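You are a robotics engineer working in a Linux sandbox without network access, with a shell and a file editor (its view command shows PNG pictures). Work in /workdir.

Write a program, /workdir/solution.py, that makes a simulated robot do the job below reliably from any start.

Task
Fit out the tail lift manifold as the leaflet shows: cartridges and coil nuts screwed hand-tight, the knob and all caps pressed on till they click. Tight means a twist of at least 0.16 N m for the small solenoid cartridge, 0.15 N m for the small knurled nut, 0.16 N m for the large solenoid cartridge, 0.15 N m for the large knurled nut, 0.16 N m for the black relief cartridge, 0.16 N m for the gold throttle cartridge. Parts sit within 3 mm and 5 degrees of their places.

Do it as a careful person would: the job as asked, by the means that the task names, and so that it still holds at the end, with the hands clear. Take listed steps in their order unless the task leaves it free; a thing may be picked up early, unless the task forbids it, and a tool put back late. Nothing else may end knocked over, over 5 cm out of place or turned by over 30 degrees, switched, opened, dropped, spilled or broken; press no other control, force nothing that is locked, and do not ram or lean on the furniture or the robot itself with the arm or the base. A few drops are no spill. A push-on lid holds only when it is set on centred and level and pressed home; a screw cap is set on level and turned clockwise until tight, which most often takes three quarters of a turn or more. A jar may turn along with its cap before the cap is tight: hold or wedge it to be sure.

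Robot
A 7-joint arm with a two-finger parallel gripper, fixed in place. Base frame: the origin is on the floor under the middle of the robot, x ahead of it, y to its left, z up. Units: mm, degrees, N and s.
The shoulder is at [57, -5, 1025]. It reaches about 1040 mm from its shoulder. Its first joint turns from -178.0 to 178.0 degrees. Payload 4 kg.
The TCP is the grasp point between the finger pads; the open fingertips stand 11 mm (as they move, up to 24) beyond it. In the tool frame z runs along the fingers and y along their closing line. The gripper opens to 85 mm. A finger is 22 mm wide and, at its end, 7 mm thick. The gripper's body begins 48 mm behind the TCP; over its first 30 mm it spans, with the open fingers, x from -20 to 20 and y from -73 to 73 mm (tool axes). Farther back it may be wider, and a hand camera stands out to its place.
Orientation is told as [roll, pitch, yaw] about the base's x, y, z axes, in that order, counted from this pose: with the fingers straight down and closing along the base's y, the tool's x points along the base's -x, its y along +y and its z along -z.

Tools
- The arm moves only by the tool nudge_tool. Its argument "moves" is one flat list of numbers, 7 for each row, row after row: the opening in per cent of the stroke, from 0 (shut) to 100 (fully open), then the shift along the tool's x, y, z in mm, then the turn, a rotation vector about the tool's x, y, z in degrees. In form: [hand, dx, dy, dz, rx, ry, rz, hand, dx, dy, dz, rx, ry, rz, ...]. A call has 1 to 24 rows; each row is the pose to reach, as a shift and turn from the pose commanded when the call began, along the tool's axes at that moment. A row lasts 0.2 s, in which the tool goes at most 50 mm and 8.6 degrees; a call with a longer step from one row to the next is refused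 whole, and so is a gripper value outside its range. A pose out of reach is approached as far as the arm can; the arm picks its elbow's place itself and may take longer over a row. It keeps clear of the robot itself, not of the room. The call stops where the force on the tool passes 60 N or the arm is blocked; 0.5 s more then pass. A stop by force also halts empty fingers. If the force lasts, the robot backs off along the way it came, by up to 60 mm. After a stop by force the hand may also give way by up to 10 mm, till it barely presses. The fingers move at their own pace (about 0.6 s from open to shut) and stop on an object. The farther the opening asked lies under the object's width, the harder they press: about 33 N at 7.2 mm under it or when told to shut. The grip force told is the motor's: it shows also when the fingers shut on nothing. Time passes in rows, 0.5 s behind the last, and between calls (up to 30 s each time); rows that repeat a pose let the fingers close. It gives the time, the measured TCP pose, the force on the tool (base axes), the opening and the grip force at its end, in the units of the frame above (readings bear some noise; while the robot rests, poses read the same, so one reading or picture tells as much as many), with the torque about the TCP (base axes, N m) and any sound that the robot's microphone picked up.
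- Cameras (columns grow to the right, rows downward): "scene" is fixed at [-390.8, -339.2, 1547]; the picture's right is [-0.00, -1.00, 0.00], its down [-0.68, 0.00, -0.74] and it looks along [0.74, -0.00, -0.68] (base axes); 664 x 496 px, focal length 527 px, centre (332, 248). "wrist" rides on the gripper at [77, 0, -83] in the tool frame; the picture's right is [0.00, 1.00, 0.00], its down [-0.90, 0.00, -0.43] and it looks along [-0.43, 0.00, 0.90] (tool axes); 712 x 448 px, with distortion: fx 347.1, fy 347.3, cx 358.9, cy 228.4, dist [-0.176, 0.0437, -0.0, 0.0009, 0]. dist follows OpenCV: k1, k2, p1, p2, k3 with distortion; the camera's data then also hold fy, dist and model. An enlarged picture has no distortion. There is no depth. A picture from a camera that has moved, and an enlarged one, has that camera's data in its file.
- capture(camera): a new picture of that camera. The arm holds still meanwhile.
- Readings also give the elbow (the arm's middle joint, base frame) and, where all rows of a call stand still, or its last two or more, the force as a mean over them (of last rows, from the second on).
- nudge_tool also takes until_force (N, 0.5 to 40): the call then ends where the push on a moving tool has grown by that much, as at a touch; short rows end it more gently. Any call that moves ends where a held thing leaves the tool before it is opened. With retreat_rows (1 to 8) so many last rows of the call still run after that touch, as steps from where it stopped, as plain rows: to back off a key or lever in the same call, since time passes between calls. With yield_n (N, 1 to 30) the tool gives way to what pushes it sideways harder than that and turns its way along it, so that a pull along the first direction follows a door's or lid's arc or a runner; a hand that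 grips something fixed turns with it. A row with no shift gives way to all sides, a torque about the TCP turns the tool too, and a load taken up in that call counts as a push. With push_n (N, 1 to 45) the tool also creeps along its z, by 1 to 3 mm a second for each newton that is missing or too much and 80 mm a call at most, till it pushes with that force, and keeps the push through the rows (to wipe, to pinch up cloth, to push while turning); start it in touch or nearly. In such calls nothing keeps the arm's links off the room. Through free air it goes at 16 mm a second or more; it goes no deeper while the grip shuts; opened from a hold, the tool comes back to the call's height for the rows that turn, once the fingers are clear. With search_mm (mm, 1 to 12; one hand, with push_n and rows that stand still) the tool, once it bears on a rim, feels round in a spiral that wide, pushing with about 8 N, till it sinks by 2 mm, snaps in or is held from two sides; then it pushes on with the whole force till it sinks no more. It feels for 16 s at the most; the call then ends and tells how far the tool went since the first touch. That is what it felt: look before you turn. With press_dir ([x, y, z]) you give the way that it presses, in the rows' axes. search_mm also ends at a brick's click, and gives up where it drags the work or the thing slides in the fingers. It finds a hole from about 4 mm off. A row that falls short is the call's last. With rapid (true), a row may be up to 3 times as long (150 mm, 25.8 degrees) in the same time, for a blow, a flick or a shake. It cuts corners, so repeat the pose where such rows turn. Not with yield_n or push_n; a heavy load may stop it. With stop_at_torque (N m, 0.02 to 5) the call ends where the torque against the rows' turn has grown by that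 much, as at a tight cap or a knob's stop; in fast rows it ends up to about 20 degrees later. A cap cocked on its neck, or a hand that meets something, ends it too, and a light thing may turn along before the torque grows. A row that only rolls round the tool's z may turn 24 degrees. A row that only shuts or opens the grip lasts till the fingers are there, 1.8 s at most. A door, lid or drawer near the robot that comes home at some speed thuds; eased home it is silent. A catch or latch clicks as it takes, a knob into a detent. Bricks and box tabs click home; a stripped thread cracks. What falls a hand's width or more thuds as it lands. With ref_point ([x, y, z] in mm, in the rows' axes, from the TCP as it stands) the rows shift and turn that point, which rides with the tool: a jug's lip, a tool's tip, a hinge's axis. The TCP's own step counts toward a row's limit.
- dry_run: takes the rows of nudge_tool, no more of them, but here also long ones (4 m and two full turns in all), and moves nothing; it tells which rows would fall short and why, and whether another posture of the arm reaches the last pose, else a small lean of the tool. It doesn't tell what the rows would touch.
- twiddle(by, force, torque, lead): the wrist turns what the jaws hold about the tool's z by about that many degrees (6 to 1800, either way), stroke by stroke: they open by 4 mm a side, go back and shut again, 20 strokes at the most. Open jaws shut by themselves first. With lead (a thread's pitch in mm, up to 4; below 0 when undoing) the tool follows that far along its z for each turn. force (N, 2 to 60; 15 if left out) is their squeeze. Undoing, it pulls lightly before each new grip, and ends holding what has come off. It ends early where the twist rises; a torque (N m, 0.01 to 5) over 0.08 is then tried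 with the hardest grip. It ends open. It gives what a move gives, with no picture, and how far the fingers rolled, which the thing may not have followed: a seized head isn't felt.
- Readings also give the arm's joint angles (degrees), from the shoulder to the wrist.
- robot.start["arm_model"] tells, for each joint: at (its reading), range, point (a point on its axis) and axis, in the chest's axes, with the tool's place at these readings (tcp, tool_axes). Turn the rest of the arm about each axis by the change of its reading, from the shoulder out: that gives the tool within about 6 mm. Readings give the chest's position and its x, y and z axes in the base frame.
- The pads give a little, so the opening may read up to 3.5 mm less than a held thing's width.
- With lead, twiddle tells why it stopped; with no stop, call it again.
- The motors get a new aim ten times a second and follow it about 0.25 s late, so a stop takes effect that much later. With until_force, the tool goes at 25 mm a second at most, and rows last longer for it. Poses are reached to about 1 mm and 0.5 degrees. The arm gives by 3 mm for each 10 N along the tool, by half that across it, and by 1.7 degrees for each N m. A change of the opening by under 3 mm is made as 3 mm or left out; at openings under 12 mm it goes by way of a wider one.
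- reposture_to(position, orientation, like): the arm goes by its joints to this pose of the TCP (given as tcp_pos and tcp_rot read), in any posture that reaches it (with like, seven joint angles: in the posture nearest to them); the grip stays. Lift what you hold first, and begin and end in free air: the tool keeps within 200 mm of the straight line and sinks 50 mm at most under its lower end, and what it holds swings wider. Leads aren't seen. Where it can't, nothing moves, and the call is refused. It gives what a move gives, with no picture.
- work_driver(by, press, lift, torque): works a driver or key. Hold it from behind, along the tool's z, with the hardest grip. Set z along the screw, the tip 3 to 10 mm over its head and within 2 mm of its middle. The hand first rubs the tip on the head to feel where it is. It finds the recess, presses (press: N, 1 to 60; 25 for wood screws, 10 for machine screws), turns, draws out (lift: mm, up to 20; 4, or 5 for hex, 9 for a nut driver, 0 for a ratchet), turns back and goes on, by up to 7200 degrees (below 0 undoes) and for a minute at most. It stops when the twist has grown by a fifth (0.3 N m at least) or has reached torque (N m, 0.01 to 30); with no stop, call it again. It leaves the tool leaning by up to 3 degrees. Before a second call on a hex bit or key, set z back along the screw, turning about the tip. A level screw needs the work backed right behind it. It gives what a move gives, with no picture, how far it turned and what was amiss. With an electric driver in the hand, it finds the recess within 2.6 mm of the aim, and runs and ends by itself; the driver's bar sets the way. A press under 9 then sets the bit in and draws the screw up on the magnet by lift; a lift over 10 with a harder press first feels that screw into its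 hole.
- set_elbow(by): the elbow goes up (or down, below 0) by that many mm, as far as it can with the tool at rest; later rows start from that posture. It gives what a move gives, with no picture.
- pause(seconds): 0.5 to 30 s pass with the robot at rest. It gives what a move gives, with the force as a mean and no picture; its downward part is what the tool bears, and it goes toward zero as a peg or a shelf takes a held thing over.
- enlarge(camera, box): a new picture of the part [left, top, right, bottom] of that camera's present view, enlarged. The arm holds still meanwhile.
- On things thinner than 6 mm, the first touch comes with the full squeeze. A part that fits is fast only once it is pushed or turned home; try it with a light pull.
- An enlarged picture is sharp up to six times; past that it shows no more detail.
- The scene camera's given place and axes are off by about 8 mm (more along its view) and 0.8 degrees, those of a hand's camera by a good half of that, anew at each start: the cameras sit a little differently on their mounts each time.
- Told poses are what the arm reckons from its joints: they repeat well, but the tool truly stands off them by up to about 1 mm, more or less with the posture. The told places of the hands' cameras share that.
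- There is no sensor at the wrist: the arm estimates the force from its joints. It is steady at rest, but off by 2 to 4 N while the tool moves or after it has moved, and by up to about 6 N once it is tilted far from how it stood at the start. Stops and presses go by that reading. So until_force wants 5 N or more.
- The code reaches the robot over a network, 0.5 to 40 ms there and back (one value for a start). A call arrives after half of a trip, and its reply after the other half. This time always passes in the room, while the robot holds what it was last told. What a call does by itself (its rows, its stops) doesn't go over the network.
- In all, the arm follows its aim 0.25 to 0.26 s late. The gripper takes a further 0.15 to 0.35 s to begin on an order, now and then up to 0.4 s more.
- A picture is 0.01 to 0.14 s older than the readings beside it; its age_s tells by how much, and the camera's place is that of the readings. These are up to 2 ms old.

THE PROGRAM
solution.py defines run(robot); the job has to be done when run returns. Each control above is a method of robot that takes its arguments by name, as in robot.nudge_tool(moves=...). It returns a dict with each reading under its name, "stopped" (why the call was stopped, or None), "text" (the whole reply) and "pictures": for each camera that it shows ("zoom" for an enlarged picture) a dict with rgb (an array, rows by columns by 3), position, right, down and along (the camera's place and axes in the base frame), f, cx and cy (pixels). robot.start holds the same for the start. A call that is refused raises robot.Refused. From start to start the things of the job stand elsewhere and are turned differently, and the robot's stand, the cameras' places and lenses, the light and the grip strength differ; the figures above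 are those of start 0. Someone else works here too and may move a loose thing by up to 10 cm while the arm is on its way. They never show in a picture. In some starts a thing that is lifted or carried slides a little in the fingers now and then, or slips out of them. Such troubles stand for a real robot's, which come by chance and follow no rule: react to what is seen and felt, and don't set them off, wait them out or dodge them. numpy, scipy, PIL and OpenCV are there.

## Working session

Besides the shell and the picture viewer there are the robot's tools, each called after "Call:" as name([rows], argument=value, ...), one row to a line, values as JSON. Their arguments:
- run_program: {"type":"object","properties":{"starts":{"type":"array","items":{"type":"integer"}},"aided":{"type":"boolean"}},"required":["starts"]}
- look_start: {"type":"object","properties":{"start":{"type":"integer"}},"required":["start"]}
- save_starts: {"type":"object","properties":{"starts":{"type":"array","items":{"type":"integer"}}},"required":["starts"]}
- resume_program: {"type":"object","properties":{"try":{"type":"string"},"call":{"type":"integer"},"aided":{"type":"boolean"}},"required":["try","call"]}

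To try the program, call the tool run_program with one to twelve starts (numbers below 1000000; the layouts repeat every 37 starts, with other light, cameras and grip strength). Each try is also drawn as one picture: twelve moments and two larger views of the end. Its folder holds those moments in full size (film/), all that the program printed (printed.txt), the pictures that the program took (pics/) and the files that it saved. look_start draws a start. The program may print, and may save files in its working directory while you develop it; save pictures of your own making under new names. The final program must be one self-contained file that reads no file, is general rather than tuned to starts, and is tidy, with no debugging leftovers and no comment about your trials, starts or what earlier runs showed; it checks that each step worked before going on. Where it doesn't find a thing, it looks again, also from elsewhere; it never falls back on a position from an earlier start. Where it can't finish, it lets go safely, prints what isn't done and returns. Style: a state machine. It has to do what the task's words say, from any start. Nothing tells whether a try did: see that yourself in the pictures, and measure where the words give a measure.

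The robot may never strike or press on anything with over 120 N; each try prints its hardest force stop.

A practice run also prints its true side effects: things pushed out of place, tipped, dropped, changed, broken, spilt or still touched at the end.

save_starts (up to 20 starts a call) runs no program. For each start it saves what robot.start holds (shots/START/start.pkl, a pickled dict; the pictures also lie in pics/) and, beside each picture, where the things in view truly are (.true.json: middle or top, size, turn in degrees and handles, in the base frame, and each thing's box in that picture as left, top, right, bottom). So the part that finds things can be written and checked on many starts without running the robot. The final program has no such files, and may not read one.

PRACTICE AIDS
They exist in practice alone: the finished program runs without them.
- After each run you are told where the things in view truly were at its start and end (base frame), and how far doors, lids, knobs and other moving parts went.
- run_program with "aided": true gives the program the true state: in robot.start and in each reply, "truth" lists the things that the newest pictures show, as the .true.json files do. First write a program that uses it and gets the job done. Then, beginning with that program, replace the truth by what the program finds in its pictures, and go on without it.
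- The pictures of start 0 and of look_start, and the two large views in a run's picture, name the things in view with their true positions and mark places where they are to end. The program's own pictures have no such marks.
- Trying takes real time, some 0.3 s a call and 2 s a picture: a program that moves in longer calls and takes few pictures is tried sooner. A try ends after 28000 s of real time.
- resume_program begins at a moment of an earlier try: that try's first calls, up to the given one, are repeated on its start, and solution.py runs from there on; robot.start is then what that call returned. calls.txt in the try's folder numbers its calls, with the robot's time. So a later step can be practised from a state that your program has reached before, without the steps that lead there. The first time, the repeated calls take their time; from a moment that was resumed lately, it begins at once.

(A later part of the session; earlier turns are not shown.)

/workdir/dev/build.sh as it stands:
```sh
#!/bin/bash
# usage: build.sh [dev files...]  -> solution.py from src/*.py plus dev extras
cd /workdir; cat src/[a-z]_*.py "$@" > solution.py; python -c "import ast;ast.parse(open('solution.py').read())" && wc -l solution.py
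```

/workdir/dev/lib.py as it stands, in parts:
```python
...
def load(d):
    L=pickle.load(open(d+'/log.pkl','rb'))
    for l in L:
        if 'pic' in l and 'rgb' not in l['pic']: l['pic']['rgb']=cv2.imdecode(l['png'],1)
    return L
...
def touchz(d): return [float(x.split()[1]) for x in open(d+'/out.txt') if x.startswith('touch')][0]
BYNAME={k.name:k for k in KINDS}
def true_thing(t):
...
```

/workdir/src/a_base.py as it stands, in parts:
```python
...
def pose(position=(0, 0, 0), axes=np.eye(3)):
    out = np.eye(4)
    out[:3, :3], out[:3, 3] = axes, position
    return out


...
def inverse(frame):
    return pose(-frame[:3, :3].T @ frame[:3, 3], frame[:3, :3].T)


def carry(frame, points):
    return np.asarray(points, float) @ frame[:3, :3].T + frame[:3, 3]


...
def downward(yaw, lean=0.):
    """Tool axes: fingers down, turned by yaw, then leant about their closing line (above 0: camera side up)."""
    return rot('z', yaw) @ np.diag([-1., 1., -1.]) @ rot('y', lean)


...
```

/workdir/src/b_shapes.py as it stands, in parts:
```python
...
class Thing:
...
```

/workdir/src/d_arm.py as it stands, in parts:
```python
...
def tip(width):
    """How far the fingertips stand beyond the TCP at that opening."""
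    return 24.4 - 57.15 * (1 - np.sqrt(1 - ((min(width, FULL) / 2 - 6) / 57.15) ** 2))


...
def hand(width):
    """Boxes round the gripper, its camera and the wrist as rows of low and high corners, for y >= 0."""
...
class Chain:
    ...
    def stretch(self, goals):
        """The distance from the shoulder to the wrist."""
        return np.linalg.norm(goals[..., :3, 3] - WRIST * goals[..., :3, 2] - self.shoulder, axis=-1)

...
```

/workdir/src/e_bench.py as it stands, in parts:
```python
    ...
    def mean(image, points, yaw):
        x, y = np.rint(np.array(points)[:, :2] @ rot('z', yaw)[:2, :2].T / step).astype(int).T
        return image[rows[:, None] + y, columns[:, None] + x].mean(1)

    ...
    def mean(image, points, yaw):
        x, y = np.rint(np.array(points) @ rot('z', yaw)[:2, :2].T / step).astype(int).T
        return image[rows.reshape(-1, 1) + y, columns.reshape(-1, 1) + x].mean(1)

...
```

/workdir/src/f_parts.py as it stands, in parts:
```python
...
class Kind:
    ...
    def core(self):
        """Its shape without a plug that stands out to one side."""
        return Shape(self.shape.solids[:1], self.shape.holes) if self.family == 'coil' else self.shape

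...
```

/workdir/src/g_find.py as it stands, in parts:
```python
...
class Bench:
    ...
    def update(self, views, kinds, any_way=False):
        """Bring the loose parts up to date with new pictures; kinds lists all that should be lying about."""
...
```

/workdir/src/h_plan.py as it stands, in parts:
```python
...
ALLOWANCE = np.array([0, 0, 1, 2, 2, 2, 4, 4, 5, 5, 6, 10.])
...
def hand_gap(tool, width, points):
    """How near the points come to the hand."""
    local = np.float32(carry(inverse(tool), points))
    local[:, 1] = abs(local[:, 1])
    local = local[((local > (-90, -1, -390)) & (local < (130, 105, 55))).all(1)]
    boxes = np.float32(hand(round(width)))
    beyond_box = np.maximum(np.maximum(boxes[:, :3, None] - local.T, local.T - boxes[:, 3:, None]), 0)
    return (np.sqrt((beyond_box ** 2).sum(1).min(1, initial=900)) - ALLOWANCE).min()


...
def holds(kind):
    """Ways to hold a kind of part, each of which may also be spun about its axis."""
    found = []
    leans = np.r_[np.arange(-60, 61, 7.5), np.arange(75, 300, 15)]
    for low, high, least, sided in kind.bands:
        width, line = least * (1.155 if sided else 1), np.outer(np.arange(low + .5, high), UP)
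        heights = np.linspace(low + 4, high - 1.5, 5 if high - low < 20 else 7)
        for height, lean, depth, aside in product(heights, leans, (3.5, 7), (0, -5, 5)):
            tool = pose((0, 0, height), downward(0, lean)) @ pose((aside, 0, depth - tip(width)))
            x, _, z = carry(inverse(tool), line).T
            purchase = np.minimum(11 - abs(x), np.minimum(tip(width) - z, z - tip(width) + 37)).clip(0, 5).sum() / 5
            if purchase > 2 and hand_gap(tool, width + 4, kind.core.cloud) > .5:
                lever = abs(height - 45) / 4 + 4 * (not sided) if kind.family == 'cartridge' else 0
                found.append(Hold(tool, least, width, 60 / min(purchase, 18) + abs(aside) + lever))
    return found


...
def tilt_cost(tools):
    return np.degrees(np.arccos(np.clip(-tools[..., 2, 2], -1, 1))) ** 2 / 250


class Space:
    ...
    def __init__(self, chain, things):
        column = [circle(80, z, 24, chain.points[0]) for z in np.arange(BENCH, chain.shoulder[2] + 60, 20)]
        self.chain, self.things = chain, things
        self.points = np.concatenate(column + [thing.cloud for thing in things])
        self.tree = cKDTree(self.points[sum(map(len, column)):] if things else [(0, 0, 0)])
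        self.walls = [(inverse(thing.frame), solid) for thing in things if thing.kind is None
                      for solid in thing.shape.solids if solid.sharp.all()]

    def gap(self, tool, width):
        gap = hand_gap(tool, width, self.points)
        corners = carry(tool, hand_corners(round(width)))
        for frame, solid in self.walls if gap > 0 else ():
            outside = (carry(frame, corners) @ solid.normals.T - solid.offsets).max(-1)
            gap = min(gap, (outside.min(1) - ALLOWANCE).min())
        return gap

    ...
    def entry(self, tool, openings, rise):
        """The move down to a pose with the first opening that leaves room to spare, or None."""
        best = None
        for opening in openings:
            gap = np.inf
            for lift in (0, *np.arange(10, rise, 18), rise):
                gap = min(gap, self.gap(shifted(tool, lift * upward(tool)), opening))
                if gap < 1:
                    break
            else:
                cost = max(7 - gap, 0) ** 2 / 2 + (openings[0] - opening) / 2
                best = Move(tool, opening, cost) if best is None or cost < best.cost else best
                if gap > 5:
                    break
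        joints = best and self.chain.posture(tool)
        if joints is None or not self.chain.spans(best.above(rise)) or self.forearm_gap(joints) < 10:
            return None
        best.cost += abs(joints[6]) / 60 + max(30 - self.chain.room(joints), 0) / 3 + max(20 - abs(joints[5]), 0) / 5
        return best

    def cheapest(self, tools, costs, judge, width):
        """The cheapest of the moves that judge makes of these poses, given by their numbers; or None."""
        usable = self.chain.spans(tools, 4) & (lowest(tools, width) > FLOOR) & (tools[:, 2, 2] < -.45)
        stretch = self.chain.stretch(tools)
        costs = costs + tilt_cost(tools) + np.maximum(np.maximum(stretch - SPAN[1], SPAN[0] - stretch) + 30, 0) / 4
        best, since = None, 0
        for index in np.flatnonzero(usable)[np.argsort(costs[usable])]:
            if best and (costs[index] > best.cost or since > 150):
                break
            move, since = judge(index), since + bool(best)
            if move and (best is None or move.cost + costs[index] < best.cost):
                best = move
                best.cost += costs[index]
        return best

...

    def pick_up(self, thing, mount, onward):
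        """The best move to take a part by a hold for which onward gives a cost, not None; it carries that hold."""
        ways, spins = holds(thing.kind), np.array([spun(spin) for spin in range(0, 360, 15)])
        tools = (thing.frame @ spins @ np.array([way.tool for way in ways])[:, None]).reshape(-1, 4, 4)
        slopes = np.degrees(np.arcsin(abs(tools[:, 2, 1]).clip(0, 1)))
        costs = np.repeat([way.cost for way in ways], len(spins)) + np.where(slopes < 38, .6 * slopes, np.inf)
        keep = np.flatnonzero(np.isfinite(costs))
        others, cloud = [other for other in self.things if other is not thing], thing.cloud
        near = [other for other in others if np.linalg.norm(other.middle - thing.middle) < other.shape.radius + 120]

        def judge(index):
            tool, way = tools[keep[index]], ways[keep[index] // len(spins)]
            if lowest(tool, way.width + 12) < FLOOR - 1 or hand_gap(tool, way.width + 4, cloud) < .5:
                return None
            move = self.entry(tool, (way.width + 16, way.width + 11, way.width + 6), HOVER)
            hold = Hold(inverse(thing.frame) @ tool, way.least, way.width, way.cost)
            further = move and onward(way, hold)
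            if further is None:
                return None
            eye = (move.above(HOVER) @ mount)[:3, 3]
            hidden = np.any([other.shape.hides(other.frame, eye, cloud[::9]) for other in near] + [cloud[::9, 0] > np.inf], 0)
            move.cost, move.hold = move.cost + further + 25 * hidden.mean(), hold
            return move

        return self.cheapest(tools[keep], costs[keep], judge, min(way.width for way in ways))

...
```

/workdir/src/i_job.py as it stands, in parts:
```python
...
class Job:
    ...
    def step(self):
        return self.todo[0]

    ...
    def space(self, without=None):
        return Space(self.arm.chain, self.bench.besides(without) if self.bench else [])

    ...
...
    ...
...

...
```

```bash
        pivot = self.step.seat(self.manifold, 0)
        block, share = fit(self.bench.block, [view], (1, 1, 1, .05, .05, .1), (2.5, 1.5, 1), others, pivot)
        if share < .3:
            raise Fault('the manifold is not to be seen where it stood')
        return block.frame

    # ------------------------------------------------------------ setting up

    def locate(self):
        """Find the manifold and bring the arm into a plain posture over it."""
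        arm, pictures = self.arm, [self.robot.start['pictures'][name] for name in ('scene', 'wrist')]
        arm.grip(FULL)
        for azimuth in (0, -50, 50, -100, 100, None):
            guess = next((frame for frame in (find_manifold(View(p)) for p in pictures) if frame is not None), None)
            if guess is not None:
                axes = downward(heading(guess[:3, 1]) + 180, 21)
                station = pose(carry(guess, (0, 40, 350)) - axes @ self.mount[:3, 3], axes)
                if self.swing_to(station):
                    self.manifold = find_manifold(View(arm.picture()))
                    if self.manifold is not None:
                        return self.survey
            if azimuth is not None:
                self.swing_to(pose(arm.chain.shoulder + rot('z', azimuth) @ (450, 0, 60), downward(azimuth + 180, 21)))
                pictures = [arm.picture('scene'), arm.picture()]
        print('The manifold is not to be found.')
        return self.finish

    def swing_to(self, tool):
        joints = self.arm.chain.posture(tool)
        arrived = joints is not None and self.arm.reposture(tool, joints)
        self.arm.rest()
        return arrived

    def survey(self):
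        """Look over the bench, measure the camera's mount on the manifold and find the parts."""
        self.bench, self.fix, self.gains = None, np.eye(4), np.ones(3)
        views = self.overview((30,))
        self.gains = balance(views)
        views = [view.corrected(self.fix, self.gains) for view in views]
        self.bench = self.furnish(views)
        near, yaw = [], heading(self.manifold[:3, 1]) + 180
        for x, z, rolls in ((90, 70, (-90, 0, 90)), (0, 135, (130, 0, -130)), (-90, 70, (-90, 0, 90))):
            for roll in rolls:
                tool = pose(carry(self.manifold, (x, -10, z)), downward(yaw + roll))
                if self.arm.chain.spans(tool) and self.arm.chain.posture(tool) is not None:
                    self.go(tool)
                    self.arm.rest()
                    near.append(self.view())
        nipples = [Thing(shape, self.manifold) for shape in NIPPLES]
        self.fix, self.manifold, agreement = calibrate(near, self.manifold, nipples, BENCH + HEIGHT)
        if agreement < .5:
            self.bench = None
            raise Fault('the pictures of the manifold do not agree')
        views, near = ([view.corrected(self.fix, self.gains) for view in group] for group in (views, near))
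        self.bench = self.furnish(views)
        self.bench.update(views, self.lying_about)
        if len(self.bench.loose) < len(STEPS):
            self.bench.update(near, self.lying_about)
        return self.choose

    def furnish(self, views):
        leaflet = find_leaflet(views, self.manifold)
        if leaflet is None:
            leaflet = find_leaflet(self.overview((160,)), self.manifold)
        if leaflet is None:
            self.bench = None
            raise Fault('the leaflet, which the arm has to keep clear of, is not to be found')
        return Bench(self.manifold, leaflet, bench_top(views, self.manifold))

    # ------------------------------------------------------------ fetching a part

    def choose(self):
        if not self.todo:
            return self.finish
        if self.step in self.bench.fitted:
            return self.inspect
        parts = [thing for thing in self.bench.loose if thing.kind is self.step.kind]
        if not parts:
            return self.seek
        space = self.space()
        for self.part in sorted(parts, key=lambda thing: np.linalg.norm(thing.middle - self.arm.tcp[:3, 3])):
            self.aside = False
            if self.plan(space):
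                return self.approach
        return self.make_room

    def seek(self):
        """Look for the step's part: where it was last seen, then over all the bench, then round the manifold."""
        def found(views):
            views = [view for view in views if view]
            if views:
                self.bench.update(views, self.lying_about, any_way=True)
            return any(thing.kind is self.step.kind for thing in self.bench.loose)

        self.arm.grip(FULL)
        if self.step.kind in self.last_seen:
            spot = np.r_[self.last_seen[self.step.kind][:2], BENCH]
            if found([self.overlook(spot + shift, distance=330) for shift in circle(70, 0, 2) @ self.manifold[:3, :3].T]):
                return self.choose
        sides = [(x, y, -HEIGHT) for x, y in ((-180, 0), (-90, -90), (90, -90), (180, 0), (90, 90), (-90, 90))]
        if found(self.overview((30,))) or found(self.overview((-120, 200))) or found(
                [self.overlook(carry(self.manifold, spot), distance=260) for spot in sides]):
            return self.choose
        self.faults += 2
        raise Fault('the part is not to be found')

    def seats(self, manifold, height):
        spins = (0,) if self.step.kind.family == 'coil' else range(0, 360, 15)
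        return [self.step.seat(manifold, height) @ spun(spin) for spin in spins]

    def destination(self, space, hold):
        """The move that sets the part, so held, on its place or else aside on the bench."""
        if self.aside:
            return space.set_down(hold, self.spare, HOVER)
        return space.set_down(hold, self.seats(self.manifold, self.step.rests), self.step.meets + 12 - self.step.rests)

    def plan(self, space):
        """Choose how to take the part so that it can also be set down; False where there is no way."""
        after, known = self.space(without=self.part), {}

        def onward(way, hold):
            key = hold if self.part.kind.family == 'coil' or self.aside else way
            if key not in known:
                known[key] = self.destination(after, hold)
            return known[key] and known[key].cost

        self.move = space.pick_up(self.part, self.mount, onward)
        self.last_seen[self.part.kind] = self.part.middle
        return bool(self.move)

    def make_room(self):
        """The part cannot go straight to its place: set it, or else a neighbour of it, aside first."""
        space, wanted, self.aside = self.space(), self.part, True
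        for self.part in sorted(self.bench.loose, key=lambda thing: np.linalg.norm(thing.middle - wanted.middle))[:4]:
            if np.linalg.norm(self.part.middle - wanted.middle) < 130:
                for tilt in (0, 90) if self.part.kind.family != 'cartridge' else (90,):
                    self.spare = self.spare_poses(tilt)
                    if self.plan(space):
                        return self.approach
        self.bench.loose.remove(wanted)
        raise Fault('the hand cannot get at the part')

    def spare_poses(self, tilt):
        """Poses for the part on a free spot of the bench within easy reach."""
        spots = carry(self.manifold, list(product(range(-500, 501, 20), range(-300, 301, 20), (10 - HEIGHT,))))
        outward = spots - self.arm.chain.shoulder
        room = np.minimum(self.space(without=self.part).tree.query(spots)[0], -1.3 * beyond(self.bench.top, spots))
        best = (np.minimum(room, 110) - np.maximum(abs(np.hypot(*outward[:, :2].T) - 540) - 70, 0) / 2
                - np.linalg.norm(spots - self.part.middle, axis=1) / 40 - 200 * (self.bench.level_at(spots) > BENCH)).argmax()
        turns = range(0, 360, 15) if tilt == 0 else heading(outward[best]) + np.arange(90, 271, 30)
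        frames = [self.part.kind.resting(*spots[best, :2], BENCH, tilt, turn).frame for turn in turns]
        if tilt == 90 and self.part.kind.family != 'coil':
            frames = [frame @ spun(spin) for frame in frames for spin in range(0, 360, 30)]
        return frames

    def approach(self):
        """Hover over the part and see whether it is still where, and what, it was taken for."""
        part, arm = self.part, self.arm
        if part.kind.family == 'cap' and not part.sure:
            return self.examine
        arm.opening = min(self.move.opening + 30, FULL)
        self.go(self.move.above(HOVER))
        arm.rest()
        view, before = self.view(), part.frame
        self.bench.update([view], self.lying_about)
        if part not in self.bench.loose:
            self.last_seen[part.kind] = part.middle
            raise Fault(f'the {part.kind.name} is no longer there')
        others = self.bench.besides(part)
        rough = Thing(part.kind.core, part.frame, part.kind)
        part.frame = resolve(rough, [Chart(view, self.bench.top, others)], others)[0].frame
        closer, share = settle(part, [self.close_up(view, part)], others, (2, 1, .7))
        if share < .3:
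            self.bench.loose.remove(part)
            raise Fault(f'what lies there does not look like the {part.kind.name}')
        part.frame = closer.frame
        tool, space = part.frame @ self.move.hold.tool, self.space()
        if abs(untwist(inverse(before) @ part.frame)[3:]).max() < 5 and lowest(tool, self.move.hold.width) > FLOOR - .5:
            if space.entry(tool, (self.move.opening,), HOVER):
                self.move.tool = tool
                return self.take
        self.looks += 1
        if self.looks > 3:
            raise Fault(f'the pose of the {part.kind.name} stays unclear')
        return self.approach if self.plan(space) else self.choose

    def examine(self):
        """See which end of a cap is the open one."""
        part = self.part
        others, axis = self.bench.besides(part), part.frame[:3, 2]
        if 45 < tilt_of(part.frame) < 135:
            ways = [unit(UP + slope * side * rot('z', turn) @ axis)
                    for slope in (.8, .55) for turn in (0, 25, -25) for side in (1, -1)]
        else:
            ways = [unit(UP + point) for radius in (.01, .3, .6) for point in circle(radius, 0, 6)]
        rims = carry(part.frame, np.r_[circle(part.kind.girth, 0), circle(part.kind.girth, part.kind.length)])
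        ways.sort(key=lambda way: np.any([t.shape.hides(t.frame, part.middle + 200 * way, rims) for t in others], 0).sum() // 4)
        view = self.look_at(part.middle, ways, 200)
        if view:
            self.bench.update([view], self.lying_about)
        if not view or part not in self.bench.loose:
            raise Fault(f'the {part.kind.name} is not to be seen')
        view = self.close_up(view, part)
        part.frame = settle(part, [view], others, (2, 1))[0].frame
        if (hollow(view, part, others) > .5) != (carry(inverse(part.frame), view.eye)[2] < 0):
            part.frame = flipped(part).frame
        part.sure = True
        return self.choose

    def take(self):
        """Go down round the part, shut the fingers on it and lift it."""
        part, arm, move = self.part, self.arm, self.move
        arm.grip(move.opening)
        if not (arm.line(move.above(HOVER - 1), 100) and arm.line(move.above(36), 100)
                and arm.line(move.above(3), 25, until_force=8)):
            self.bench.loose.remove(part)
            raise Fault('the fingers met something on the way down')
        seen, share = settle(part, [self.view()], self.bench.besides(part), (2, 1))
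        if share < .3:
            self.bench.loose.remove(part)
            raise Fault(f'the {part.kind.name} is not between the fingers')
        self.hold = move.hold
        tool = shifted(move.tool, ((seen.middle - part.middle) * (1, 1, 0)).clip(-2, 2))
        arm.line(tool, 10, hold=1, until_force=7)
        arm.grip(0)
        self.hold = Hold(inverse(shifted(part.frame, tool[:3, 3] - move.tool[:3, 3])) @ arm.tcp, move.hold.least, move.hold.width, 0)
        self.bench.loose.remove(part)
        if not self.hold.least - 4 < arm.width < self.hold.width + 1.5:
            arm.grip(move.opening)
            raise Fault(f'the fingers did not shut on the {part.kind.name}')
        self.held = True
        lifted = arm.line(shifted(arm.tcp, 8 * upward(tool)), 40) and arm.line(move.above(HOVER), 120)
        self.check_load()
        if not lifted:
            raise Fault(f'the {part.kind.name} does not come up')
        return self.carry_over

    def measure_hold(self, view):
        """See how the part now sits in the fingers."""
        tcp, kind = self.arm.tcp, self.part.kind
        guess = Thing(kind.shape, tcp @ inverse(self.hold.tool), kind)
        close, pivot = self.close_up(view, guess, 12), tcp @ pose((0, 0, tip(self.hold.width) - 6))
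        best = (guess, 0)
        for reach, spread in ((1.5, 1), (4, 3), (9, 6)):
            seen, _ = fit(guess, [close], (spread, .7, spread, .3, 1.5 * spread, .3), (reach, reach / 2, 1), (), pivot)
            if kind.family in ('coil', 'cartridge'):
                seen, _ = fit(seen, [close], (.1, .1, .1, 0, 0, 5), (2, 1), (), seen.frame)
            best = max(best, fit(seen, [close], (.7, .5, .7, .3, 1, .3), (.6, .4), (), pivot), key=lambda result: result[1])
            if best[1] > .7:
                break
        if best[1] < .35:
            raise Fault(f'the {kind.name} is not to be seen in the fingers')
        self.hold = Hold(inverse(best[0].frame) @ tcp, self.hold.least, self.hold.width, 0)

    def carry_over(self):
        """Carry the part over its place and line it up there by eye."""
        arm, space = self.arm, self.space()
        self.move = self.destination(space, self.hold)
        if not self.move:
            raise Fault('the part cannot be set down as it is held')
        rise = HOVER / 2 if self.aside else self.step.meets + 14 - self.step.rests
        self.go(shifted(self.move.tool, rise * UP))
        arm.rest()
        self.check_load()
        view, goal = self.view(), self.move.tool @ inverse(self.hold.tool)
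        self.measure_hold(view)
        if self.aside:
            self.goal = goal
            return self.put_aside
        self.here = self.sighted(view)
        self.goal = self.here @ inverse(self.manifold) @ goal
        if space.gap(self.goal @ self.hold.tool, self.hold.width) < .3:
            raise Fault('the part has slid too far in the fingers')
        return self.set_on

    def put_aside(self):
        arm, tool = self.arm, self.goal @ self.hold.tool
        arm.line(shifted(tool, 12 * UP), 60)
        arm.line(shifted(tool, -1.5 * UP), 8, until_force=6)
        self.check_load()
        self.part.frame = arm.tcp @ inverse(self.hold.tool)
        self.let_go(self.move.opening, HOVER)
        self.bench.loose.append(self.part)
        self.faults += .5
        return self.choose

    def let_go(self, opening, rise):
        self.arm.grip(opening)
        self.held = False
        self.arm.line(shifted(self.arm.tcp, 15 * upward(self.arm.tcp)), 50)
        self.arm.line(shifted(self.arm.tcp, (rise - 15) * upward(self.arm.tcp)), 150)

    # ------------------------------------------------------------ fitting it

    def height(self):
        """How high over the block the lower end of the held part is."""
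        return (inverse(self.here) @ self.arm.tcp @ inverse(self.hold.tool))[2, 3]

    def set_on(self):
        """Lower the part on to its place; where it lands on a rim, feel for the way in."""
        arm, step = self.arm, self.step
        is_cap = step.kind.family == 'cap'

        def tool_at(height):
            return shifted(self.goal @ self.hold.tool, (height - step.rests) * UP)

        arm.heard = ''
        arm.line(tool_at(step.meets + 4), 50, hold=1)
        arm.trim(tool_at(step.meets + 4))
        arm.line(tool_at(step.rests - 2.5), 10, until_force=7)
        self.check_load()
        if self.height() > step.rests + (7 if is_cap else 2):
            arm.feel(3, 10)
            self.check_load()
        if self.height() > max(step.meets - 6, step.rests + 2):
            arm.line(tool_at(step.meets + 14), 50)
            self.faults += 1
            if self.faults < 4:
                return self.carry_over
            raise Fault('the part does not go on')
        if is_cap and not arm.heard:
            arm.line(tool_at(step.rests - 6), 6, until_force=16)
        height = max(self.height(), step.rests)
        self.bench.fitted[step] = Thing(step.kind.shape, shifted(self.goal, (height - step.rests) * UP), step.kind)
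        self.let_go(self.move.opening, step.kind.length + height - arm.tcp[2, 3] + self.here[2, 3] + 45)
        return self.screw if step.twist else self.press if is_cap and not arm.heard else self.inspect

    def press(self):
        """Press the part home with the shut fingertips."""
        arm, step, part = self.arm, self.step, self.bench.fitted[self.step]
        top = Hold(pose((0, 0, step.kind.length + tip(0)), downward(0)), 0, 0, 0)
        move = self.space(without=part).set_down(top, self.seats(self.manifold, step.home), 40)
        if not move:
            raise Fault('the hand cannot get at the part to press it')
        self.go(shifted(move.tool, (part.frame[2, 3] - self.manifold[2, 3] - step.home + 30) * UP))
        arm.grip(0)
        arm.line(shifted(arm.tcp, -25 * UP), 60)
        arm.line(shifted(move.tool, -14 * UP), 6, until_force=34)
        arm.line(shifted(arm.tcp, 40 * UP), 100)
        return self.inspect

    def screw(self):
        """Run the part down with long strokes, then tighten it with slow ones and the best grip that there is."""
        step, part = self.step, self.bench.fitted[self.step]
        bands = step.kind.bands[2:] or step.kind.bands
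        self.turn(part, bands[-1] if step.kind.length > 100 else bands[0], .1, 300, 24)
        self.turn(part, bands[0], step.twist, 80, 3)
        return self.inspect

    def turn(self, part, band, torque, longest, pace):
        """Turn the part clockwise by that band, stroke by stroke, till it takes the torque."""
        arm, step, space = self.arm, self.step, self.space(without=part)
        low, high, least, sided = band
        width, seat = least * (1.155 if sided else 1), step.seat(self.manifold, step.home)
        opening, reach = width + 9, min(high - low - 3, 24)
        for lean, sink in ((0, 0), (25, 4), (-25, 4), (32, 5), (-32, 5)):
            hold = Hold(pose((0, 0, high - reach + sink), downward(0, lean)) @ pose((0, 0, -tip(width))), least, width, 0)
            first, last = space.arc(seat, hold, opening, longest) if hand_gap(hold.tool, width + 4, part.shape.cloud) > .5 else (0, 0)
            if last - first >= 40:
                break
        else:
            raise Fault('the hand has no room to turn the part')

        def tool_at(spin, rise=0.):
            return shifted(seat @ spun(spin) @ hold.tool, (height - step.home + rise) * UP)

        height, stroke = (inverse(self.manifold) @ part.frame)[2, 3], last - first
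        arm.opening = opening + 20
        self.go(tool_at(last, step.kind.length - high + reach + 12))
        arm.rest()
        seat = step.seat(self.sighted(self.view()), step.home)
        arm.grip(opening)
        if not (arm.line(tool_at(last, reach + 4), 60) and arm.line(tool_at(last), 20, until_force=8)):
            raise Fault('the fingers met something on the way down')
        turned, allowed = 0, (height - step.home + 3) / LEAD * 360
        while turned < allowed:
            arm.trim(tool_at(last), .35)
            arm.grip(0)
            if not least - 4 < arm.width < width + 1.5:
                arm.grip(opening)
                raise Fault('the fingers did not shut on the part')
            start = arm.tcp
            whole = arm.wind(seat, -stroke, pace, -LEAD * stroke / 360, stop_at_torque=torque)
            angle = stroke if whole else -heading((arm.tcp[:3, :3] @ start[:3, :3].T)[:, 0]) % 360
            twist_taken = arm.reply['wrist_torque'][2]
            arm.grip(opening)
            turned, height = turned + angle, max(height - LEAD * angle / 360, step.home)
            if not whole and 'torque' in (arm.reply_before['stopped'] or ''):
                break
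            arm.wind(seat, angle, 24, 0)
        part.frame = step.seat(self.manifold, height)
        self.let_go(opening, step.kind.length - high + reach + 14)
        if turned >= allowed:
            raise Fault('the part turns without getting tight')

    def inspect(self):
        """See that the part sits home."""
        step, part = self.step, self.bench.fitted[self.step]
        self.arm.grip(FULL if self.space().gap(self.arm.tcp, FULL) > 5 else self.arm.opening)
        view = self.view()
        here, others = self.sighted(view), self.bench.besides(part)
        axes = self.manifold[:3, :3].T @ part.frame[:3, :3]
        guesses = [Thing(part.shape, step.seat(here, step.home + lift) @ pose(axes=axes), part.kind) for lift in (0, 3, 6, 10)]
        close = self.close_up(view, guesses[1])
        seen, share = max((fit(guess, [close], (.3, .3, 1.5, .5, .5, 4), (2, 1, .6), others, guess.frame) for guess in guesses),
                          key=lambda result: result[1])
        offset = untwist(inverse(step.seat(here, step.home)) @ seen.frame)
        print('inspect', step, offset, share)
        part.frame = self.manifold @ inverse(here) @ seen.frame
        self.todo.pop(0)
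        self.faults = self.looks = 0
        return self.choose

    # ------------------------------------------------------------ trouble, and the end

    def recover(self):
        self.faults += 1
        if self.held:
            print('still held'); return self.finish
        self.arm.line(self.space().raised(self.arm.tcp, max(60 - lowest(self.arm.tcp, self.arm.width), 0) + 10), 80)
        if self.faults > 4:
            if not self.bench:
                return self.finish
            self.skipped += [step for step in self.todo if step.place == self.step.place]
            self.todo = [step for step in self.todo if step not in self.skipped]
            self.faults = 0
        self.looks = 0
        return self.choose if self.bench else self.locate

    def finish(self):
        self.arm.line(self.space().raised(self.arm.tcp, 100), 120)
        for step in self.skipped + self.todo:
            print(f'Not done: {step}')


def run(robot):
    Job(robot).run()
E
python - <<'E'
s=open('/workdir/src/d_arm.py').read()
s=s.replace("self.opening, self.heard, self.fix = FULL, '', np.eye(4)","self.opening, self.heard = FULL, ''")
s=s.replace("        self.reply = getattr(self.robot, control)(**arguments)\n","        self.reply_before, self.reply = self.reply, getattr(self.robot, control)(**arguments)\n")
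s=s.replace('''    def grip(self, opening):''','''    def wind(self, axis, angle, pace, rise, **stops):
        """Turn the hand about an upright axis, by pace degrees a row at most, while it rises."""
        start = self.tcp
        upright = start[2, 2] < -.999
        shares = middles(abs(angle), pace if upright else min(pace, 7))
        shares += shares[0]
        if upright:
            return self.follow([start @ pose((0, 0, -rise * share), rot('z', -angle * share)) for share in shares], **stops)
        return self.follow([axis @ pose((0, 0, rise * share), rot('z', angle * share)) @ inverse(axis) @ start
                            for share in shares], **stops)

    def feel(self, width, force):
        """Push straight down and feel round for a way in."""
        self.call('nudge_tool', moves=self.rows([self.tcp] * 3, self.tcp), push_n=force, search_mm=width,
                  press_dir=(-self.tcp[2, :3]).tolist())

    def grip(self, opening):''')
open('/workdir/src/d_arm.py','w').write(s)
s=open('/workdir/src/c_view.py').read()
s=s.replace("        self.blockers = list(blockers)\n","        self.picture, self.blockers = picture, list(blockers)\n")
s=s.replace('''    def project(''','''    def corrected(self, fix, gains):
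        return View(self.picture, fix, gains, self.blockers)

    def project(''')
open('/workdir/src/c_view.py','w').write(s)
s=open('/workdir/src/b_shapes.py').read()
s=s.replace("    share: float = 1.\n","    share: float = 1.\n    sure: bool = False\n")
open('/workdir/src/b_shapes.py','w').write(s)
s=open('/workdir/src/g_find.py').read()
s=s.replace("            self.loose.append(new)\n","            new.sure = not any_way and new.kind is not TAMPER\n            self.loose.append(new)\n")
open('/workdir/src/g_find.py','w').write(s)
E
cat > dev/trace.py <<'E'


import pickle, sys, time, traceback, os
np.set_printoptions(precision=2, suppress=True, linewidth=220)
LOG, JOB, T0 = [], [], time.time()
def _pic(self, camera='wrist', frame=None):
    reply = self.robot.capture(camera=camera) if frame is None else self.robot.enlarge(camera=camera, box=frame)
    P = next(iter(reply['pictures'].values())); J = JOB[0]
    LOG.append(dict(tag=J.statename, step=STEPS.index(J.step) if J.todo else -1, pic={k: v for k, v in P.items() if k != 'rgb'}, png=cv2.imencode('.png', np.ascontiguousarray(P['rgb']))[1], zoom=frame,
                    tcp=self.tcp, width=self.width, joints=self.joints, truth=reply.get('truth'), t=self.reply['time_s'], fix=J.fix, gains=J.gains, M=J.manifold,
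                    part=J.part and (J.part.kind.name, J.part.frame), hold=J.hold and J.hold.tool, held=J.held,
                    loose=J.bench and [(t.kind.name, t.frame) for t in J.bench.loose], fitted=J.bench and [(STEPS.index(s), t.frame) for s, t in J.bench.fitted.items()], leaflet=J.bench and J.bench.furniture[-1].frame, top=J.bench and J.bench.top))
    print(f'    pic {len(LOG) - 1}')
    return P
Arm.picture = _pic
_call = Arm.call; NC = [0]
def _c(self, control, **a):
    _call(self, control, **a); r = self.reply; J = JOB[0]; NC[0] += 1
    p = untwist(inverse(J.manifold) @ self.tcp)[:3] if J.manifold is not None else self.tcp[:3, 3]
    ex = {k: v for k, v in a.items() if k not in ('moves', 'position', 'orientation', 'like', 'seconds', 'press_dir')}
    heard = [l for l in r['text'].split('\n') if l.startswith('heard')]
    print(f"    c{NC[0] + len(LOG)} {r['time_s']:.0f}s {control[:5]} n{len(a.get('moves', [])) // 7} {ex or ''} p{p} w{r['width']} F{np.array(r['contact_force'])} T{r['wrist_torque'][2]} j{self.joints.round().astype(int)} {(r['stopped'] or '')[:90]} {heard or ''}" + (' ' + r['text'][:300].replace('\n', ' ') if 'search_mm' in a else ''))
Arm.call = _c
_fit = fit
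def fit(thing, views, spreads, reaches, others=(), pivot=None):
    out = _fit(thing, views, spreads, reaches, others, pivot); name = sys._getframe(1).f_code.co_name; up = sys._getframe(2).f_code.co_name
    if name in ('measure_hold', 'sighted') or name == 'settle' and up in ('approach', 'take', 'examine'):
        pv = pose(thing.middle) if pivot is None else pivot
        print(f'    fit {name}/{up} {untwist(inverse(pv) @ out[0].frame @ inverse(thing.frame) @ pv)} share {out[1]:.2f}')
    return out
_hollow = hollow
def hollow(*a):
    h = _hollow(*a); print('    hollow', h); return h
def _wrap(name):
    f = getattr(Job, name)
    def g(self):
        self.statename = name; print(f"{name.upper()} {self.step if self.todo else ''} t={self.arm.reply['time_s']:.0f} real={time.time() - T0:.0f} cpu={time.process_time():.0f}")
        r = f(self)
        if name in ('choose', 'make_room') and r == self.approach:
            m = self.move; h = m.hold.tool; print(f'  plan {self.part.kind.name} at {untwist(inverse(self.manifold) @ pose(self.part.middle))[:3]} tilt {tilt_of(self.part.frame):.0f} tooltilt {180 - tilt_of(m.tool):.0f} phi {180 - tilt_of(h):.0f} tip {carry(h, (0, 0, tip(m.hold.width)))} w {m.hold.width:.0f} open {m.opening:.0f} cost {m.cost:.1f} aside {self.aside}')
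        if name == 'survey': print('  fix', untwist(self.fix), 'M', untwist(self.manifold), 'found', len(self.bench.loose), [(t.kind.name, round(float(t.share), 2)) for t in self.bench.loose if t.share < .6])
        return r
    g.__name__ = name; setattr(Job, name, g)
for _n in 'locate survey choose seek make_room approach examine take carry_over put_aside set_on press screw tighten inspect recover finish review shove nudge_down straighten'.split():
    if hasattr(Job, _n): _wrap(_n)
ONLY = None
def run(robot):
    out = sys.stdout; sys.stdout = open('out.txt', 'w', buffering=1)
    J = Job(robot); JOB.append(J); J.statename = ''
    if ONLY is not None: J.todo = [STEPS[i] for i in ONLY]
    try: J.run()
    except Exception: traceback.print_exc(file=sys.stdout); print('CRASH', file=out)
    finally: pickle.dump(LOG, open('log.pkl', 'wb')); print('left', [str(s) for s in J.skipped + J.todo], f"t={J.arm.reply['time_s']:.0f} real={time.time() - T0:.0f}", file=out)
E
cat > tmp/t_plan.py <<'E'
exec(open('dev/lib.py').read())
class R: pass
d=DATA[0]; L=load(d); fix,M=pickle.load(open(d+'/cal.pkl','rb')); r=R(); r.start=pickle.load(open('shots/0/start.pkl','rb')); J=Job(r); J.manifold=M
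Ls=[l for l in L if l['tag'] in('survey',)]; gains=balance([vw(l,fix) for l in Ls]); V=[vw(l,fix,gains) for l in Ls]
J.bench=J.furnish(V); t=time.time(); J.bench.update(V,J.lying_about); print(len(J.bench.loose),time.time()-t)
while J.todo:
    t=time.time(); s=J.choose()
    if s==J.make_room: s=J.make_room()
    m=J.move; h=m.hold.tool; D=J.destination(J.space(without=J.part),m.hold)
    print(f'{J.step} {time.time()-t:.1f}s n{len(holds(J.part.kind))} tilt {tilt_of(J.part.frame):.0f} tooltilt {180 - tilt_of(m.tool):.0f}/{180-tilt_of(D.tool):.0f} phi {180 - tilt_of(h):.0f} tip {carry(h, (0, 0, tip(m.hold.width)))} w {m.hold.width:.0f} open {m.opening:.0f}/{D.opening:.0f} cost {m.cost:.1f}/{D.cost:.1f} aside {J.aside}')
    J.bench.loose.remove(J.part); J.bench.fitted[J.step]=Thing(J.step.kind.shape,J.step.seat(M,J.step.home),J.step.kind); J.todo.pop(0)
E
export OMP_NUM_THREADS=1 OPENBLAS_NUM_THREADS=1; python tmp/t_plan.py
```

```text
Traceback (most recent call last):
  File "/workdir/tmp/t_plan.py", line 1, in <module>
    exec(open('dev/lib.py').read())
    ~~~~^^^^^^^^^^^^^^^^^^^^^^^^^^^
  File "<string>", line 18, in <module>
NameError: name 'KINDS' is not defined
```

```bash
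cd /workdir && sed -i 's/BYNAME={k.name:k for k in KINDS}/BYNAME={s.kind.name:s.kind for s in STEPS}/' dev/lib.py; export OMP_NUM_THREADS=1 OPENBLAS_NUM_THREADS=1; python tmp/t_plan.py
```

```text
19 22.804587841033936
red port cap at P 6.7s n960 tilt 0 tooltilt 8/8 phi 8 tip [-0.24  0.88  5.68] w 24 open 40/34 cost 8.3/0.6 aside False
yellow port cap at A1 4.2s n960 tilt 0 tooltilt 8/8 phi 8 tip [-0.65  0.65  5.68] w 21 open 37/31 cost 21.5/1.1 aside False
yellow port cap at B1 2.4s n960 tilt 0 tooltilt 0/0 phi 0 tip [0.   0.   3.37] w 21 open 37/31 cost 6.4/0.9 aside False
black port cap at M 3.0s n960 tilt 0 tooltilt 0/0 phi 0 tip [0.   0.   3.38] w 17 open 33/27 cost 6.7/1.3 aside False
yellow port cap at A2 1.6s n960 tilt 0 tooltilt 0/0 phi 0 tip [0.   0.   3.37] w 21 open 37/31 cost 6.6/1.1 aside False
yellow port cap at B2 1.9s n960 tilt 0 tooltilt 0/0 phi 0 tip [0.   0.   3.37] w 21 open 37/31 cost 6.8/1.3 aside False
blue port cap at T 1.5s n960 tilt 0 tooltilt 0/0 phi 0 tip [0.   0.   3.38] w 28 open 44/38 cost 6.2/0.8 aside False
gold throttle cartridge at FC 25.9s n1447 tilt 80 tooltilt 20/60 phi 60 tip [ 6.06  0.   45.  ] w 31 open 47/41 cost 26.8/18.2 aside False
black relief cartridge at RV 20.9s n1846 tilt 80 tooltilt 10/10 phi 90 tip [ 7.   -0.   42.12] w 37 open 53/47 cost 11.4/2.1 aside True
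small solenoid cartridge at SV1 26.3s n2141 tilt 90 tooltilt 30/60 phi 60 tip [ 3.03  0.   65.42] w 13 open 29/23 cost 33.6/14.7 aside False
large solenoid cartridge at SV2 44.0s n2919 tilt 93 tooltilt 3/0 phi 90 tip [ 7.    0.   44.25] w 42 open 58/52 cost 6.2/1.5 aside True
small coil spacer at SV1 2.7s n960 tilt 0 tooltilt 0/0 phi 0 tip [0.   0.   3.12] w 25 open 41/35 cost 23.5/1.7 aside False
large coil spacer at SV2 14.8s n960 tilt 0 tooltilt 0/0 phi 0 tip [0. 0. 4.] w 28 open 44/38 cost 41.5/16.2 aside False
small valve coil at SV1 4.4s n1335 tilt 0 tooltilt 0/0 phi 0 tip [0.   0.   6.25] w 37 open 53/47 cost 6.1/0.7 aside False
large valve coil at SV2 8.5s n1254 tilt 0 tooltilt 0/0 phi 0 tip [ 0.    0.   11.83] w 46 open 62/56 cost 4.4/0.6 aside False
small knurled nut at SV1 4.6s n960 tilt 0 tooltilt 8/8 phi 8 tip [-0.32  0.32  5.28] w 28 open 44/38 cost 9.2/0.2 aside False
large knurled nut at SV2 2.0s n960 tilt 0 tooltilt 0/0 phi 0 tip [0.   0.   2.88] w 31 open 47/41 cost 6.5/0.1 aside False
orange tamper cap at RV 9.2s n1335 tilt 90 tooltilt 30/60 phi 60 tip [ 3.03 -0.   24.38] w 24 open 40/34 cost 25.8/15.0 aside False
green throttle knob at FC 3.5s n960 tilt 0 tooltilt 8/8 phi 8 tip [ 0.46 -0.79  6.43] w 30 open 46/40 cost 7.3/0.4 aside False
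```

```bash
cd /workdir && python - <<'E'
s=open('src/h_plan.py').read()
s=s.replace('''    local = np.float32(carry(inverse(tool), points))
    local[:, 1] = abs(local[:, 1])
    local = local[((local > (-90, -1, -390)) & (local < (130, 105, 55))).all(1)]
    boxes = np.float32(hand(round(width)))
    beyond_box = np.maximum(np.maximum(boxes[:, :3, None] - local.T, local.T - boxes[:, 3:, None]), 0)
    return (np.sqrt((beyond_box ** 2).sum(1).min(1, initial=900)) - ALLOWANCE).min()
''','''    local = np.float32(tool[:3, :3].T) @ np.asarray(points, np.float32).T - np.float32(tool[:3, 3] @ tool[:3, :3])[:, None]
    local[1] = abs(local[1])
    x, y, z = local
    local = local[:, (z < 48) & (y < 98) & (x > -84) & (x < 126) & ((z < -24) | (abs(x) < 42) & (y < width / 2 + 56))]
    boxes = np.float32(hand(round(width)))
    outside = local - local.clip(boxes[:, :3, None], boxes[:, 3:, None])
    return (np.sqrt(np.einsum('bkn,bkn->bn', outside, outside).min(1, initial=900)) - ALLOWANCE).min()
''')
s=s.replace("        self.points = np.concatenate(column + [thing.cloud for thing in things])\n","        self.points = np.float32(np.concatenate(column + [thing.cloud for thing in things]))\n")
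s=s.replace("self.walls if gap > 0 else ()","self.walls if 0 < gap < 8 else ()")
s=s.replace("since > 150","since > 60")
s=s.replace("def pick_up(self, thing, mount, onward):","def pick_up(self, thing, mount, goals, onward):")
s=s.replace('''        costs = np.repeat([way.cost for way in ways], len(spins)) + np.where(slopes < 38, .6 * slopes, np.inf)
''','''        later = tilt_cost(np.array(goals)[:, None] @ np.array([way.tool for way in ways])).min(0)
        costs = np.repeat([way.cost for way in ways] + later, len(spins)) + np.where(slopes < 38, .6 * slopes, np.inf)
''')
s=s.replace("move.cost + further + 25 * hidden.mean(), hold","move.cost + further - later[keep[index] // len(spins)] + 25 * hidden.mean(), hold")
s=s.replace('''    return np.degrees(np.arccos(np.clip(-tools[..., 2, 2], -1, 1))) ** 2 / 250''','''    tilts = np.degrees(np.arccos(np.clip(-tools[..., 2, 2], -1, 1)))
    return np.where(tilts < 63, tilts ** 2 / 250 + np.minimum(tilts, 7) / 3, np.inf)''')
s=s.replace(" & (tools[:, 2, 2] < -.45)\n","\n").replace("        best, since = None, 0\n","        best, since, usable = None, 0, usable & np.isfinite(costs)\n")
s=s.replace("""            if purchase > 2 and hand_gap""","""            if purchase > 2 and (lean % 180 or depth < 5) and hand_gap""")
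open('src/h_plan.py','w').write(s)
s=open('src/i_job.py').read()
s=s.replace("space.pick_up(self.part, self.mount, onward)","space.pick_up(self.part, self.mount, self.spare if self.aside else self.seats(self.manifold, 0), onward)")
open('src/i_job.py','w').write(s)
s=open('tmp/t_plan.py').read()
s=s.replace("J.bench=J.furnish(V); t=time.time(); J.bench.update(V,J.lying_about); print(len(J.bench.loose),time.time()-t)","""J.bench=J.furnish(V)
if os.path.exists('tmp/loose.pkl'): J.bench.loose=[Thing(BYNAME[n].shape,f,BYNAME[n]) for n,f in pickle.load(open('tmp/loose.pkl','rb'))]
else: J.bench.update(V,J.lying_about); pickle.dump([(t.kind.name,t.frame) for t in J.bench.loose],open('tmp/loose.pkl','wb'))""")
s=s.replace("    J.bench.loose.remove","""    if J.step.kind in (THROTTLE,LARGE_VALVE,TAMPER):
        S=J.space(without=J.part); w=J.part.kind.bands[2%len(J.part.kind.bands)][2]*1.155
        for lean in (-60,-52,-45,-37,-30,30,37,45,52,60):
            T=pose((0,0,43 if J.step.twist else 30),downward(0,lean))@pose((0,0,3.5-tip(w)))
            print('   ',lean,round(hand_gap(T,w+4,J.part.kind.core.cloud),1),[int(S.gap(f@T,w+10)) for f in J.seats(M,J.step.rests)], [int(S.chain.stretch(f@T)) for f in J.seats(M,J.step.rests)][::4])
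    J.bench.loose.remove""")
open('tmp/t_plan.py','w').write(s)
E
export OMP_NUM_THREADS=1 OPENBLAS_NUM_THREADS=1; python tmp/t_plan.py
```

```text
red port cap at P 1.3s n930 tilt 0 tooltilt 0/0 phi 0 tip [0.   0.   3.37] w 24 open 40/34 cost 9.8/1.0 aside False
yellow port cap at A1 1.2s n930 tilt 0 tooltilt 0/0 phi 0 tip [ 3.54 -3.54  3.37] w 21 open 37/31 cost 27.5/1.1 aside False
yellow port cap at B1 0.6s n930 tilt 0 tooltilt 0/0 phi 0 tip [0.   0.   3.37] w 21 open 37/31 cost 6.4/0.9 aside False
black port cap at M 1.1s n930 tilt 0 tooltilt 0/0 phi 0 tip [0.   0.   3.38] w 17 open 33/27 cost 6.7/1.3 aside False
yellow port cap at A2 0.8s n930 tilt 0 tooltilt 0/0 phi 0 tip [0.   0.   3.37] w 21 open 37/31 cost 6.6/1.1 aside False
yellow port cap at B2 0.7s n930 tilt 0 tooltilt 0/0 phi 0 tip [0.   0.   3.37] w 21 open 37/31 cost 6.8/1.3 aside False
blue port cap at T 1.0s n930 tilt 0 tooltilt 0/0 phi 0 tip [0.   0.   3.38] w 28 open 44/38 cost 6.2/0.8 aside False
gold throttle cartridge at FC 9.1s n1399 tilt 80 tooltilt 20/60 phi 60 tip [ 6.06  0.   45.  ] w 31 open 47/41 cost 31.5/20.5 aside False
    -60 1.9 [-6, -6, -6, -5, -2, -2, -2, -2, -2, -2, -2, -2, 0, 0, 0, -9, -10, -10, -10, -10, -10, -10, 0, -5] [586, 307, 360, 644, 815, 793]
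    -52 1.9 [-5, -5, -5, -5, -1, -1, 1, -1, -1, -1, -1, -1, 1, 1, 1, -6, -10, -10, -10, -10, -10, 1, 1, -5] [576, 323, 370, 629, 789, 768]
    -45 1.9 [2, -5, -5, 1, 0, 2, 2, 2, 0, 2, 0, 0, 2, 2, 2, -1, -10, -10, -10, -8, 2, 2, 2, 2] [568, 345, 384, 616, 764, 745]
    -37 1.9 [3, 3, 3, 3, 3, 3, 3, 3, 3, 3, 3, 3, 3, 3, 3, 3, 3, 3, 3, 3, 3, 3, 3, 3] [561, 376, 407, 603, 733, 716]
    -30 1.9 [4, 4, 4, 4, 4, 4, 4, 4, 4, 4, 4, 4, 4, 4, 4, 4, 4, 4, 4, 4, 4, 4, 4, 4] [556, 407, 431, 592, 703, 688]
    30 1.9 [4, 4, 4, 4, 4, 4, 4, 4, 4, 4, 4, 4, 4, 4, 4, 4, 4, 4, 4, 4, 4, 4, 4, 4] [592, 703, 688, 556, 407, 431]
    37 1.9 [3, 3, 3, 3, 3, 3, 3, 3, 3, 3, 3, 3, 3, 3, 3, 3, 3, 3, 3, 3, 3, 3, 3, 3] [603, 733, 716, 561, 376, 407]
    45 1.9 [2, 2, 2, 2, -10, -10, -10, -8, 2, 2, 2, 2, 2, 1, 2, 1, 0, 2, 2, 2, 0, 2, 0, 0] [616, 764, 745, 568, 345, 384]
    52 1.9 [1, 1, 1, 1, -10, -10, -10, -10, -10, 1, 1, 1, 1, -1, -1, -1, -1, -1, 1, -1, -1, -1, -1, -1] [629, 789, 768, 576, 323, 370]
    60 1.9 [0, 0, 0, -9, -10, -10, -10, -10, -10, -10, 0, 0, -2, -2, -4, -2, -2, -2, -2, -2, -2, -2, -2, -2] [644, 815, 793, 586, 307, 360]
black relief cartridge at RV 4.6s n1786 tilt 80 tooltilt 10/10 phi 90 tip [ 7.   -0.   42.12] w 37 open 53/47 cost 16.0/4.4 aside True
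small solenoid cartridge at SV1 8.3s n2090 tilt 90 tooltilt 37/53 phi 53 tip [ 2.78  0.   65.04] w 13 open 29/23 cost 38.5/13.9 aside False
large solenoid cartridge at SV2 5.5s n2853 tilt 93 tooltilt 3/0 phi 90 tip [ 7.    0.   44.25] w 42 open 58/52 cost 7.1/1.5 aside True
    -60 2.2 [-2, -5, -5, -5, -2, -5, -2, -2, -2, -5, -6, -6, -6, -5, -3, -10, -10, -10, -10, -10, -10, -2, -2, -3] [652, 370, 304, 580, 790, 818]
    -52 2.2 [-2, -2, -5, -5, -2, -1, 1, -1, -2, -5, -5, -5, -5, -5, -2, -10, -10, -10, -10, -10, -5, -2, -2, -2] [637, 379, 321, 570, 766, 792]
    -45 2.2 [-2, -2, -2, -2, -2, 0, 2, 2, -2, -2, -5, -5, -5, -2, -2, -2, -2, 2, 2, 0, -2, -2, -2, -2] [624, 392, 343, 563, 743, 767]
    -37 2.2 [-2, -2, -2, -2, -2, -2, 3, 3, -2, -2, -2, 1, -5, 3, 2, -2, -2, 3, 3, -2, -2, -2, -2, -2] [609, 414, 375, 557, 714, 735]
    -30 2.2 [1, 0, -2, -2, -2, -2, 4, 2, -2, 0, 4, 4, 4, 4, 4, 0, -2, 2, 4, -2, -2, -2, -2, 0] [598, 437, 407, 553, 687, 706]
    30 2.2 [4, 4, 4, 0, -2, 2, 4, -2, -2, -2, -2, 0, 0, 0, -2, -2, -2, -2, 4, 2, -2, 0, 4, 4] [553, 687, 706, 598, 437, 407]
    37 2.2 [3, 3, 2, -2, -2, 3, 3, -2, -2, -2, -2, -2, -2, -2, -2, -2, -2, -2, 3, 3, -2, -2, 2, 3] [557, 714, 735, 609, 414, 375]
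    45 2.2 [-1, -2, -2, -2, -2, 2, 2, 0, -2, -2, -2, -2, -2, -2, -2, -2, -2, 0, 2, 2, -2, -2, -2, -2] [563, 743, 767, 624, 392, 343]
    52 2.2 [-2, -2, -2, -10, -10, -10, -10, -10, -5, -2, -2, -2, -2, -2, -2, -2, -2, -1, 1, -1, -2, -2, -2, -2] [570, 766, 792, 637, 379, 321]
    60 2.2 [-4, -2, -3, -10, -10, -10, -10, -10, -10, -2, -2, -2, -2, -2, -4, -4, -2, -2, -2, -2, -2, -4, -4, -4] [580, 790, 818, 652, 370, 304]
small coil spacer at SV1 1.2s n930 tilt 0 tooltilt 0/0 phi 0 tip [0.   0.   3.12] w 25 open 41/35 cost 23.5/1.7 aside False
large coil spacer at SV2 3.9s n930 tilt 0 tooltilt 0/0 phi 0 tip [0. 0. 4.] w 28 open 44/38 cost 41.5/16.2 aside False
small valve coil at SV1 1.3s n1296 tilt 0 tooltilt 0/0 phi 0 tip [ 0.    0.   17.75] w 37 open 53/47 cost 6.6/2.3 aside False
large valve coil at SV2 1.9s n1224 tilt 0 tooltilt 0/0 phi 0 tip [ 0.    0.   22.75] w 46 open 62/56 cost 4.4/0.4 aside False
small knurled nut at SV1 0.7s n930 tilt 0 tooltilt 0/0 phi 0 tip [0.   0.   5.25] w 28 open 44/38 cost 11.4/0.0 aside False
large knurled nut at SV2 0.8s n930 tilt 0 tooltilt 0/0 phi 0 tip [0.   0.   2.88] w 31 open 47/41 cost 6.5/0.1 aside False
orange tamper cap at RV 1.9s n1296 tilt 90 tooltilt 30/60 phi 60 tip [ 3.03 -0.   24.38] w 24 open 40/34 cost 30.5/17.4 aside False
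    -60 3.5 [-6, -5, -5, -2, -2, -2, 9, 9, 9, 1, 0, 9, 9, 9, 9, -10, -10, -10, -10, -10, -10, -2, -2, -5] [615, 330, 323, 608, 799, 802]
    -52 3.5 [-5, -3, -4, -2, -2, -2, 9, 10, 10, 10, 10, 10, 10, 10, 10, -1, -10, -10, -10, -10, -2, -2, -2, -5] [604, 346, 340, 597, 776, 778]
    -45 3.5 [-5, -3, -2, -2, -2, -2, 8, 10, 10, 10, 10, 10, 10, 10, 10, 10, 10, 10, 8, -2, -2, -2, -2, -5] [595, 366, 361, 589, 753, 755]
    -37 3.5 [-5, -3, -2, -2, -2, -2, 5, 11, 11, 11, 11, 11, 11, 11, 11, 11, 11, 11, 5, -2, -2, -2, -2, -3] [586, 395, 391, 580, 724, 726]
    -30 3.5 [-4, 1, -2, -2, -2, -2, 2, 12, 12, 12, 12, 12, 12, 12, 12, 12, 12, 12, 2, -2, -2, -2, -2, 1] [579, 424, 421, 574, 697, 699]
    30 3.5 [12, 12, 12, 12, 12, 12, 2, -2, -2, -2, -2, 2, 3, 2, -2, -2, -2, -2, 2, 12, 12, 12, 12, 12] [574, 697, 699, 579, 424, 421]
    37 3.5 [11, 11, 11, 11, 11, 11, 5, -2, -2, -2, -2, -2, -2, -2, -2, -2, -2, -2, 5, 11, 11, 11, 11, 11] [580, 724, 726, 586, 395, 391]
    45 3.5 [10, 10, 10, 10, 10, 10, 8, -2, -2, -2, -2, -2, -2, -2, -2, -2, -2, -2, 8, 10, 10, 10, 10, 10] [589, 753, 755, 595, 366, 361]
    52 3.5 [10, 10, 10, -1, -10, -10, -10, -10, -2, -2, -2, -2, -4, -2, -2, -2, -2, -2, 9, 10, 10, 10, 10, 10] [597, 776, 778, 604, 346, 340]
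    60 3.5 [9, 9, 9, -10, -10, -10, -10, -10, -10, -2, -2, -4, -4, -4, -2, -2, -2, -2, 9, 9, 9, 9, 9, 9] [608, 799, 802, 615, 330, 323]
green throttle knob at FC 1.0s n930 tilt 0 tooltilt 8/8 phi 8 tip [ 0.46 -0.79  6.43] w 30 open 46/40 cost 11.9/2.7 aside False
```

```bash
cd /workdir && sed -i 's|max(7 - gap, 0) \*\* 2 / 2|max(6.5 - gap, 0) ** 2 / 3|' src/h_plan.py && dev/build.sh dev/trace.py
```

```text
1960 solution.py
```

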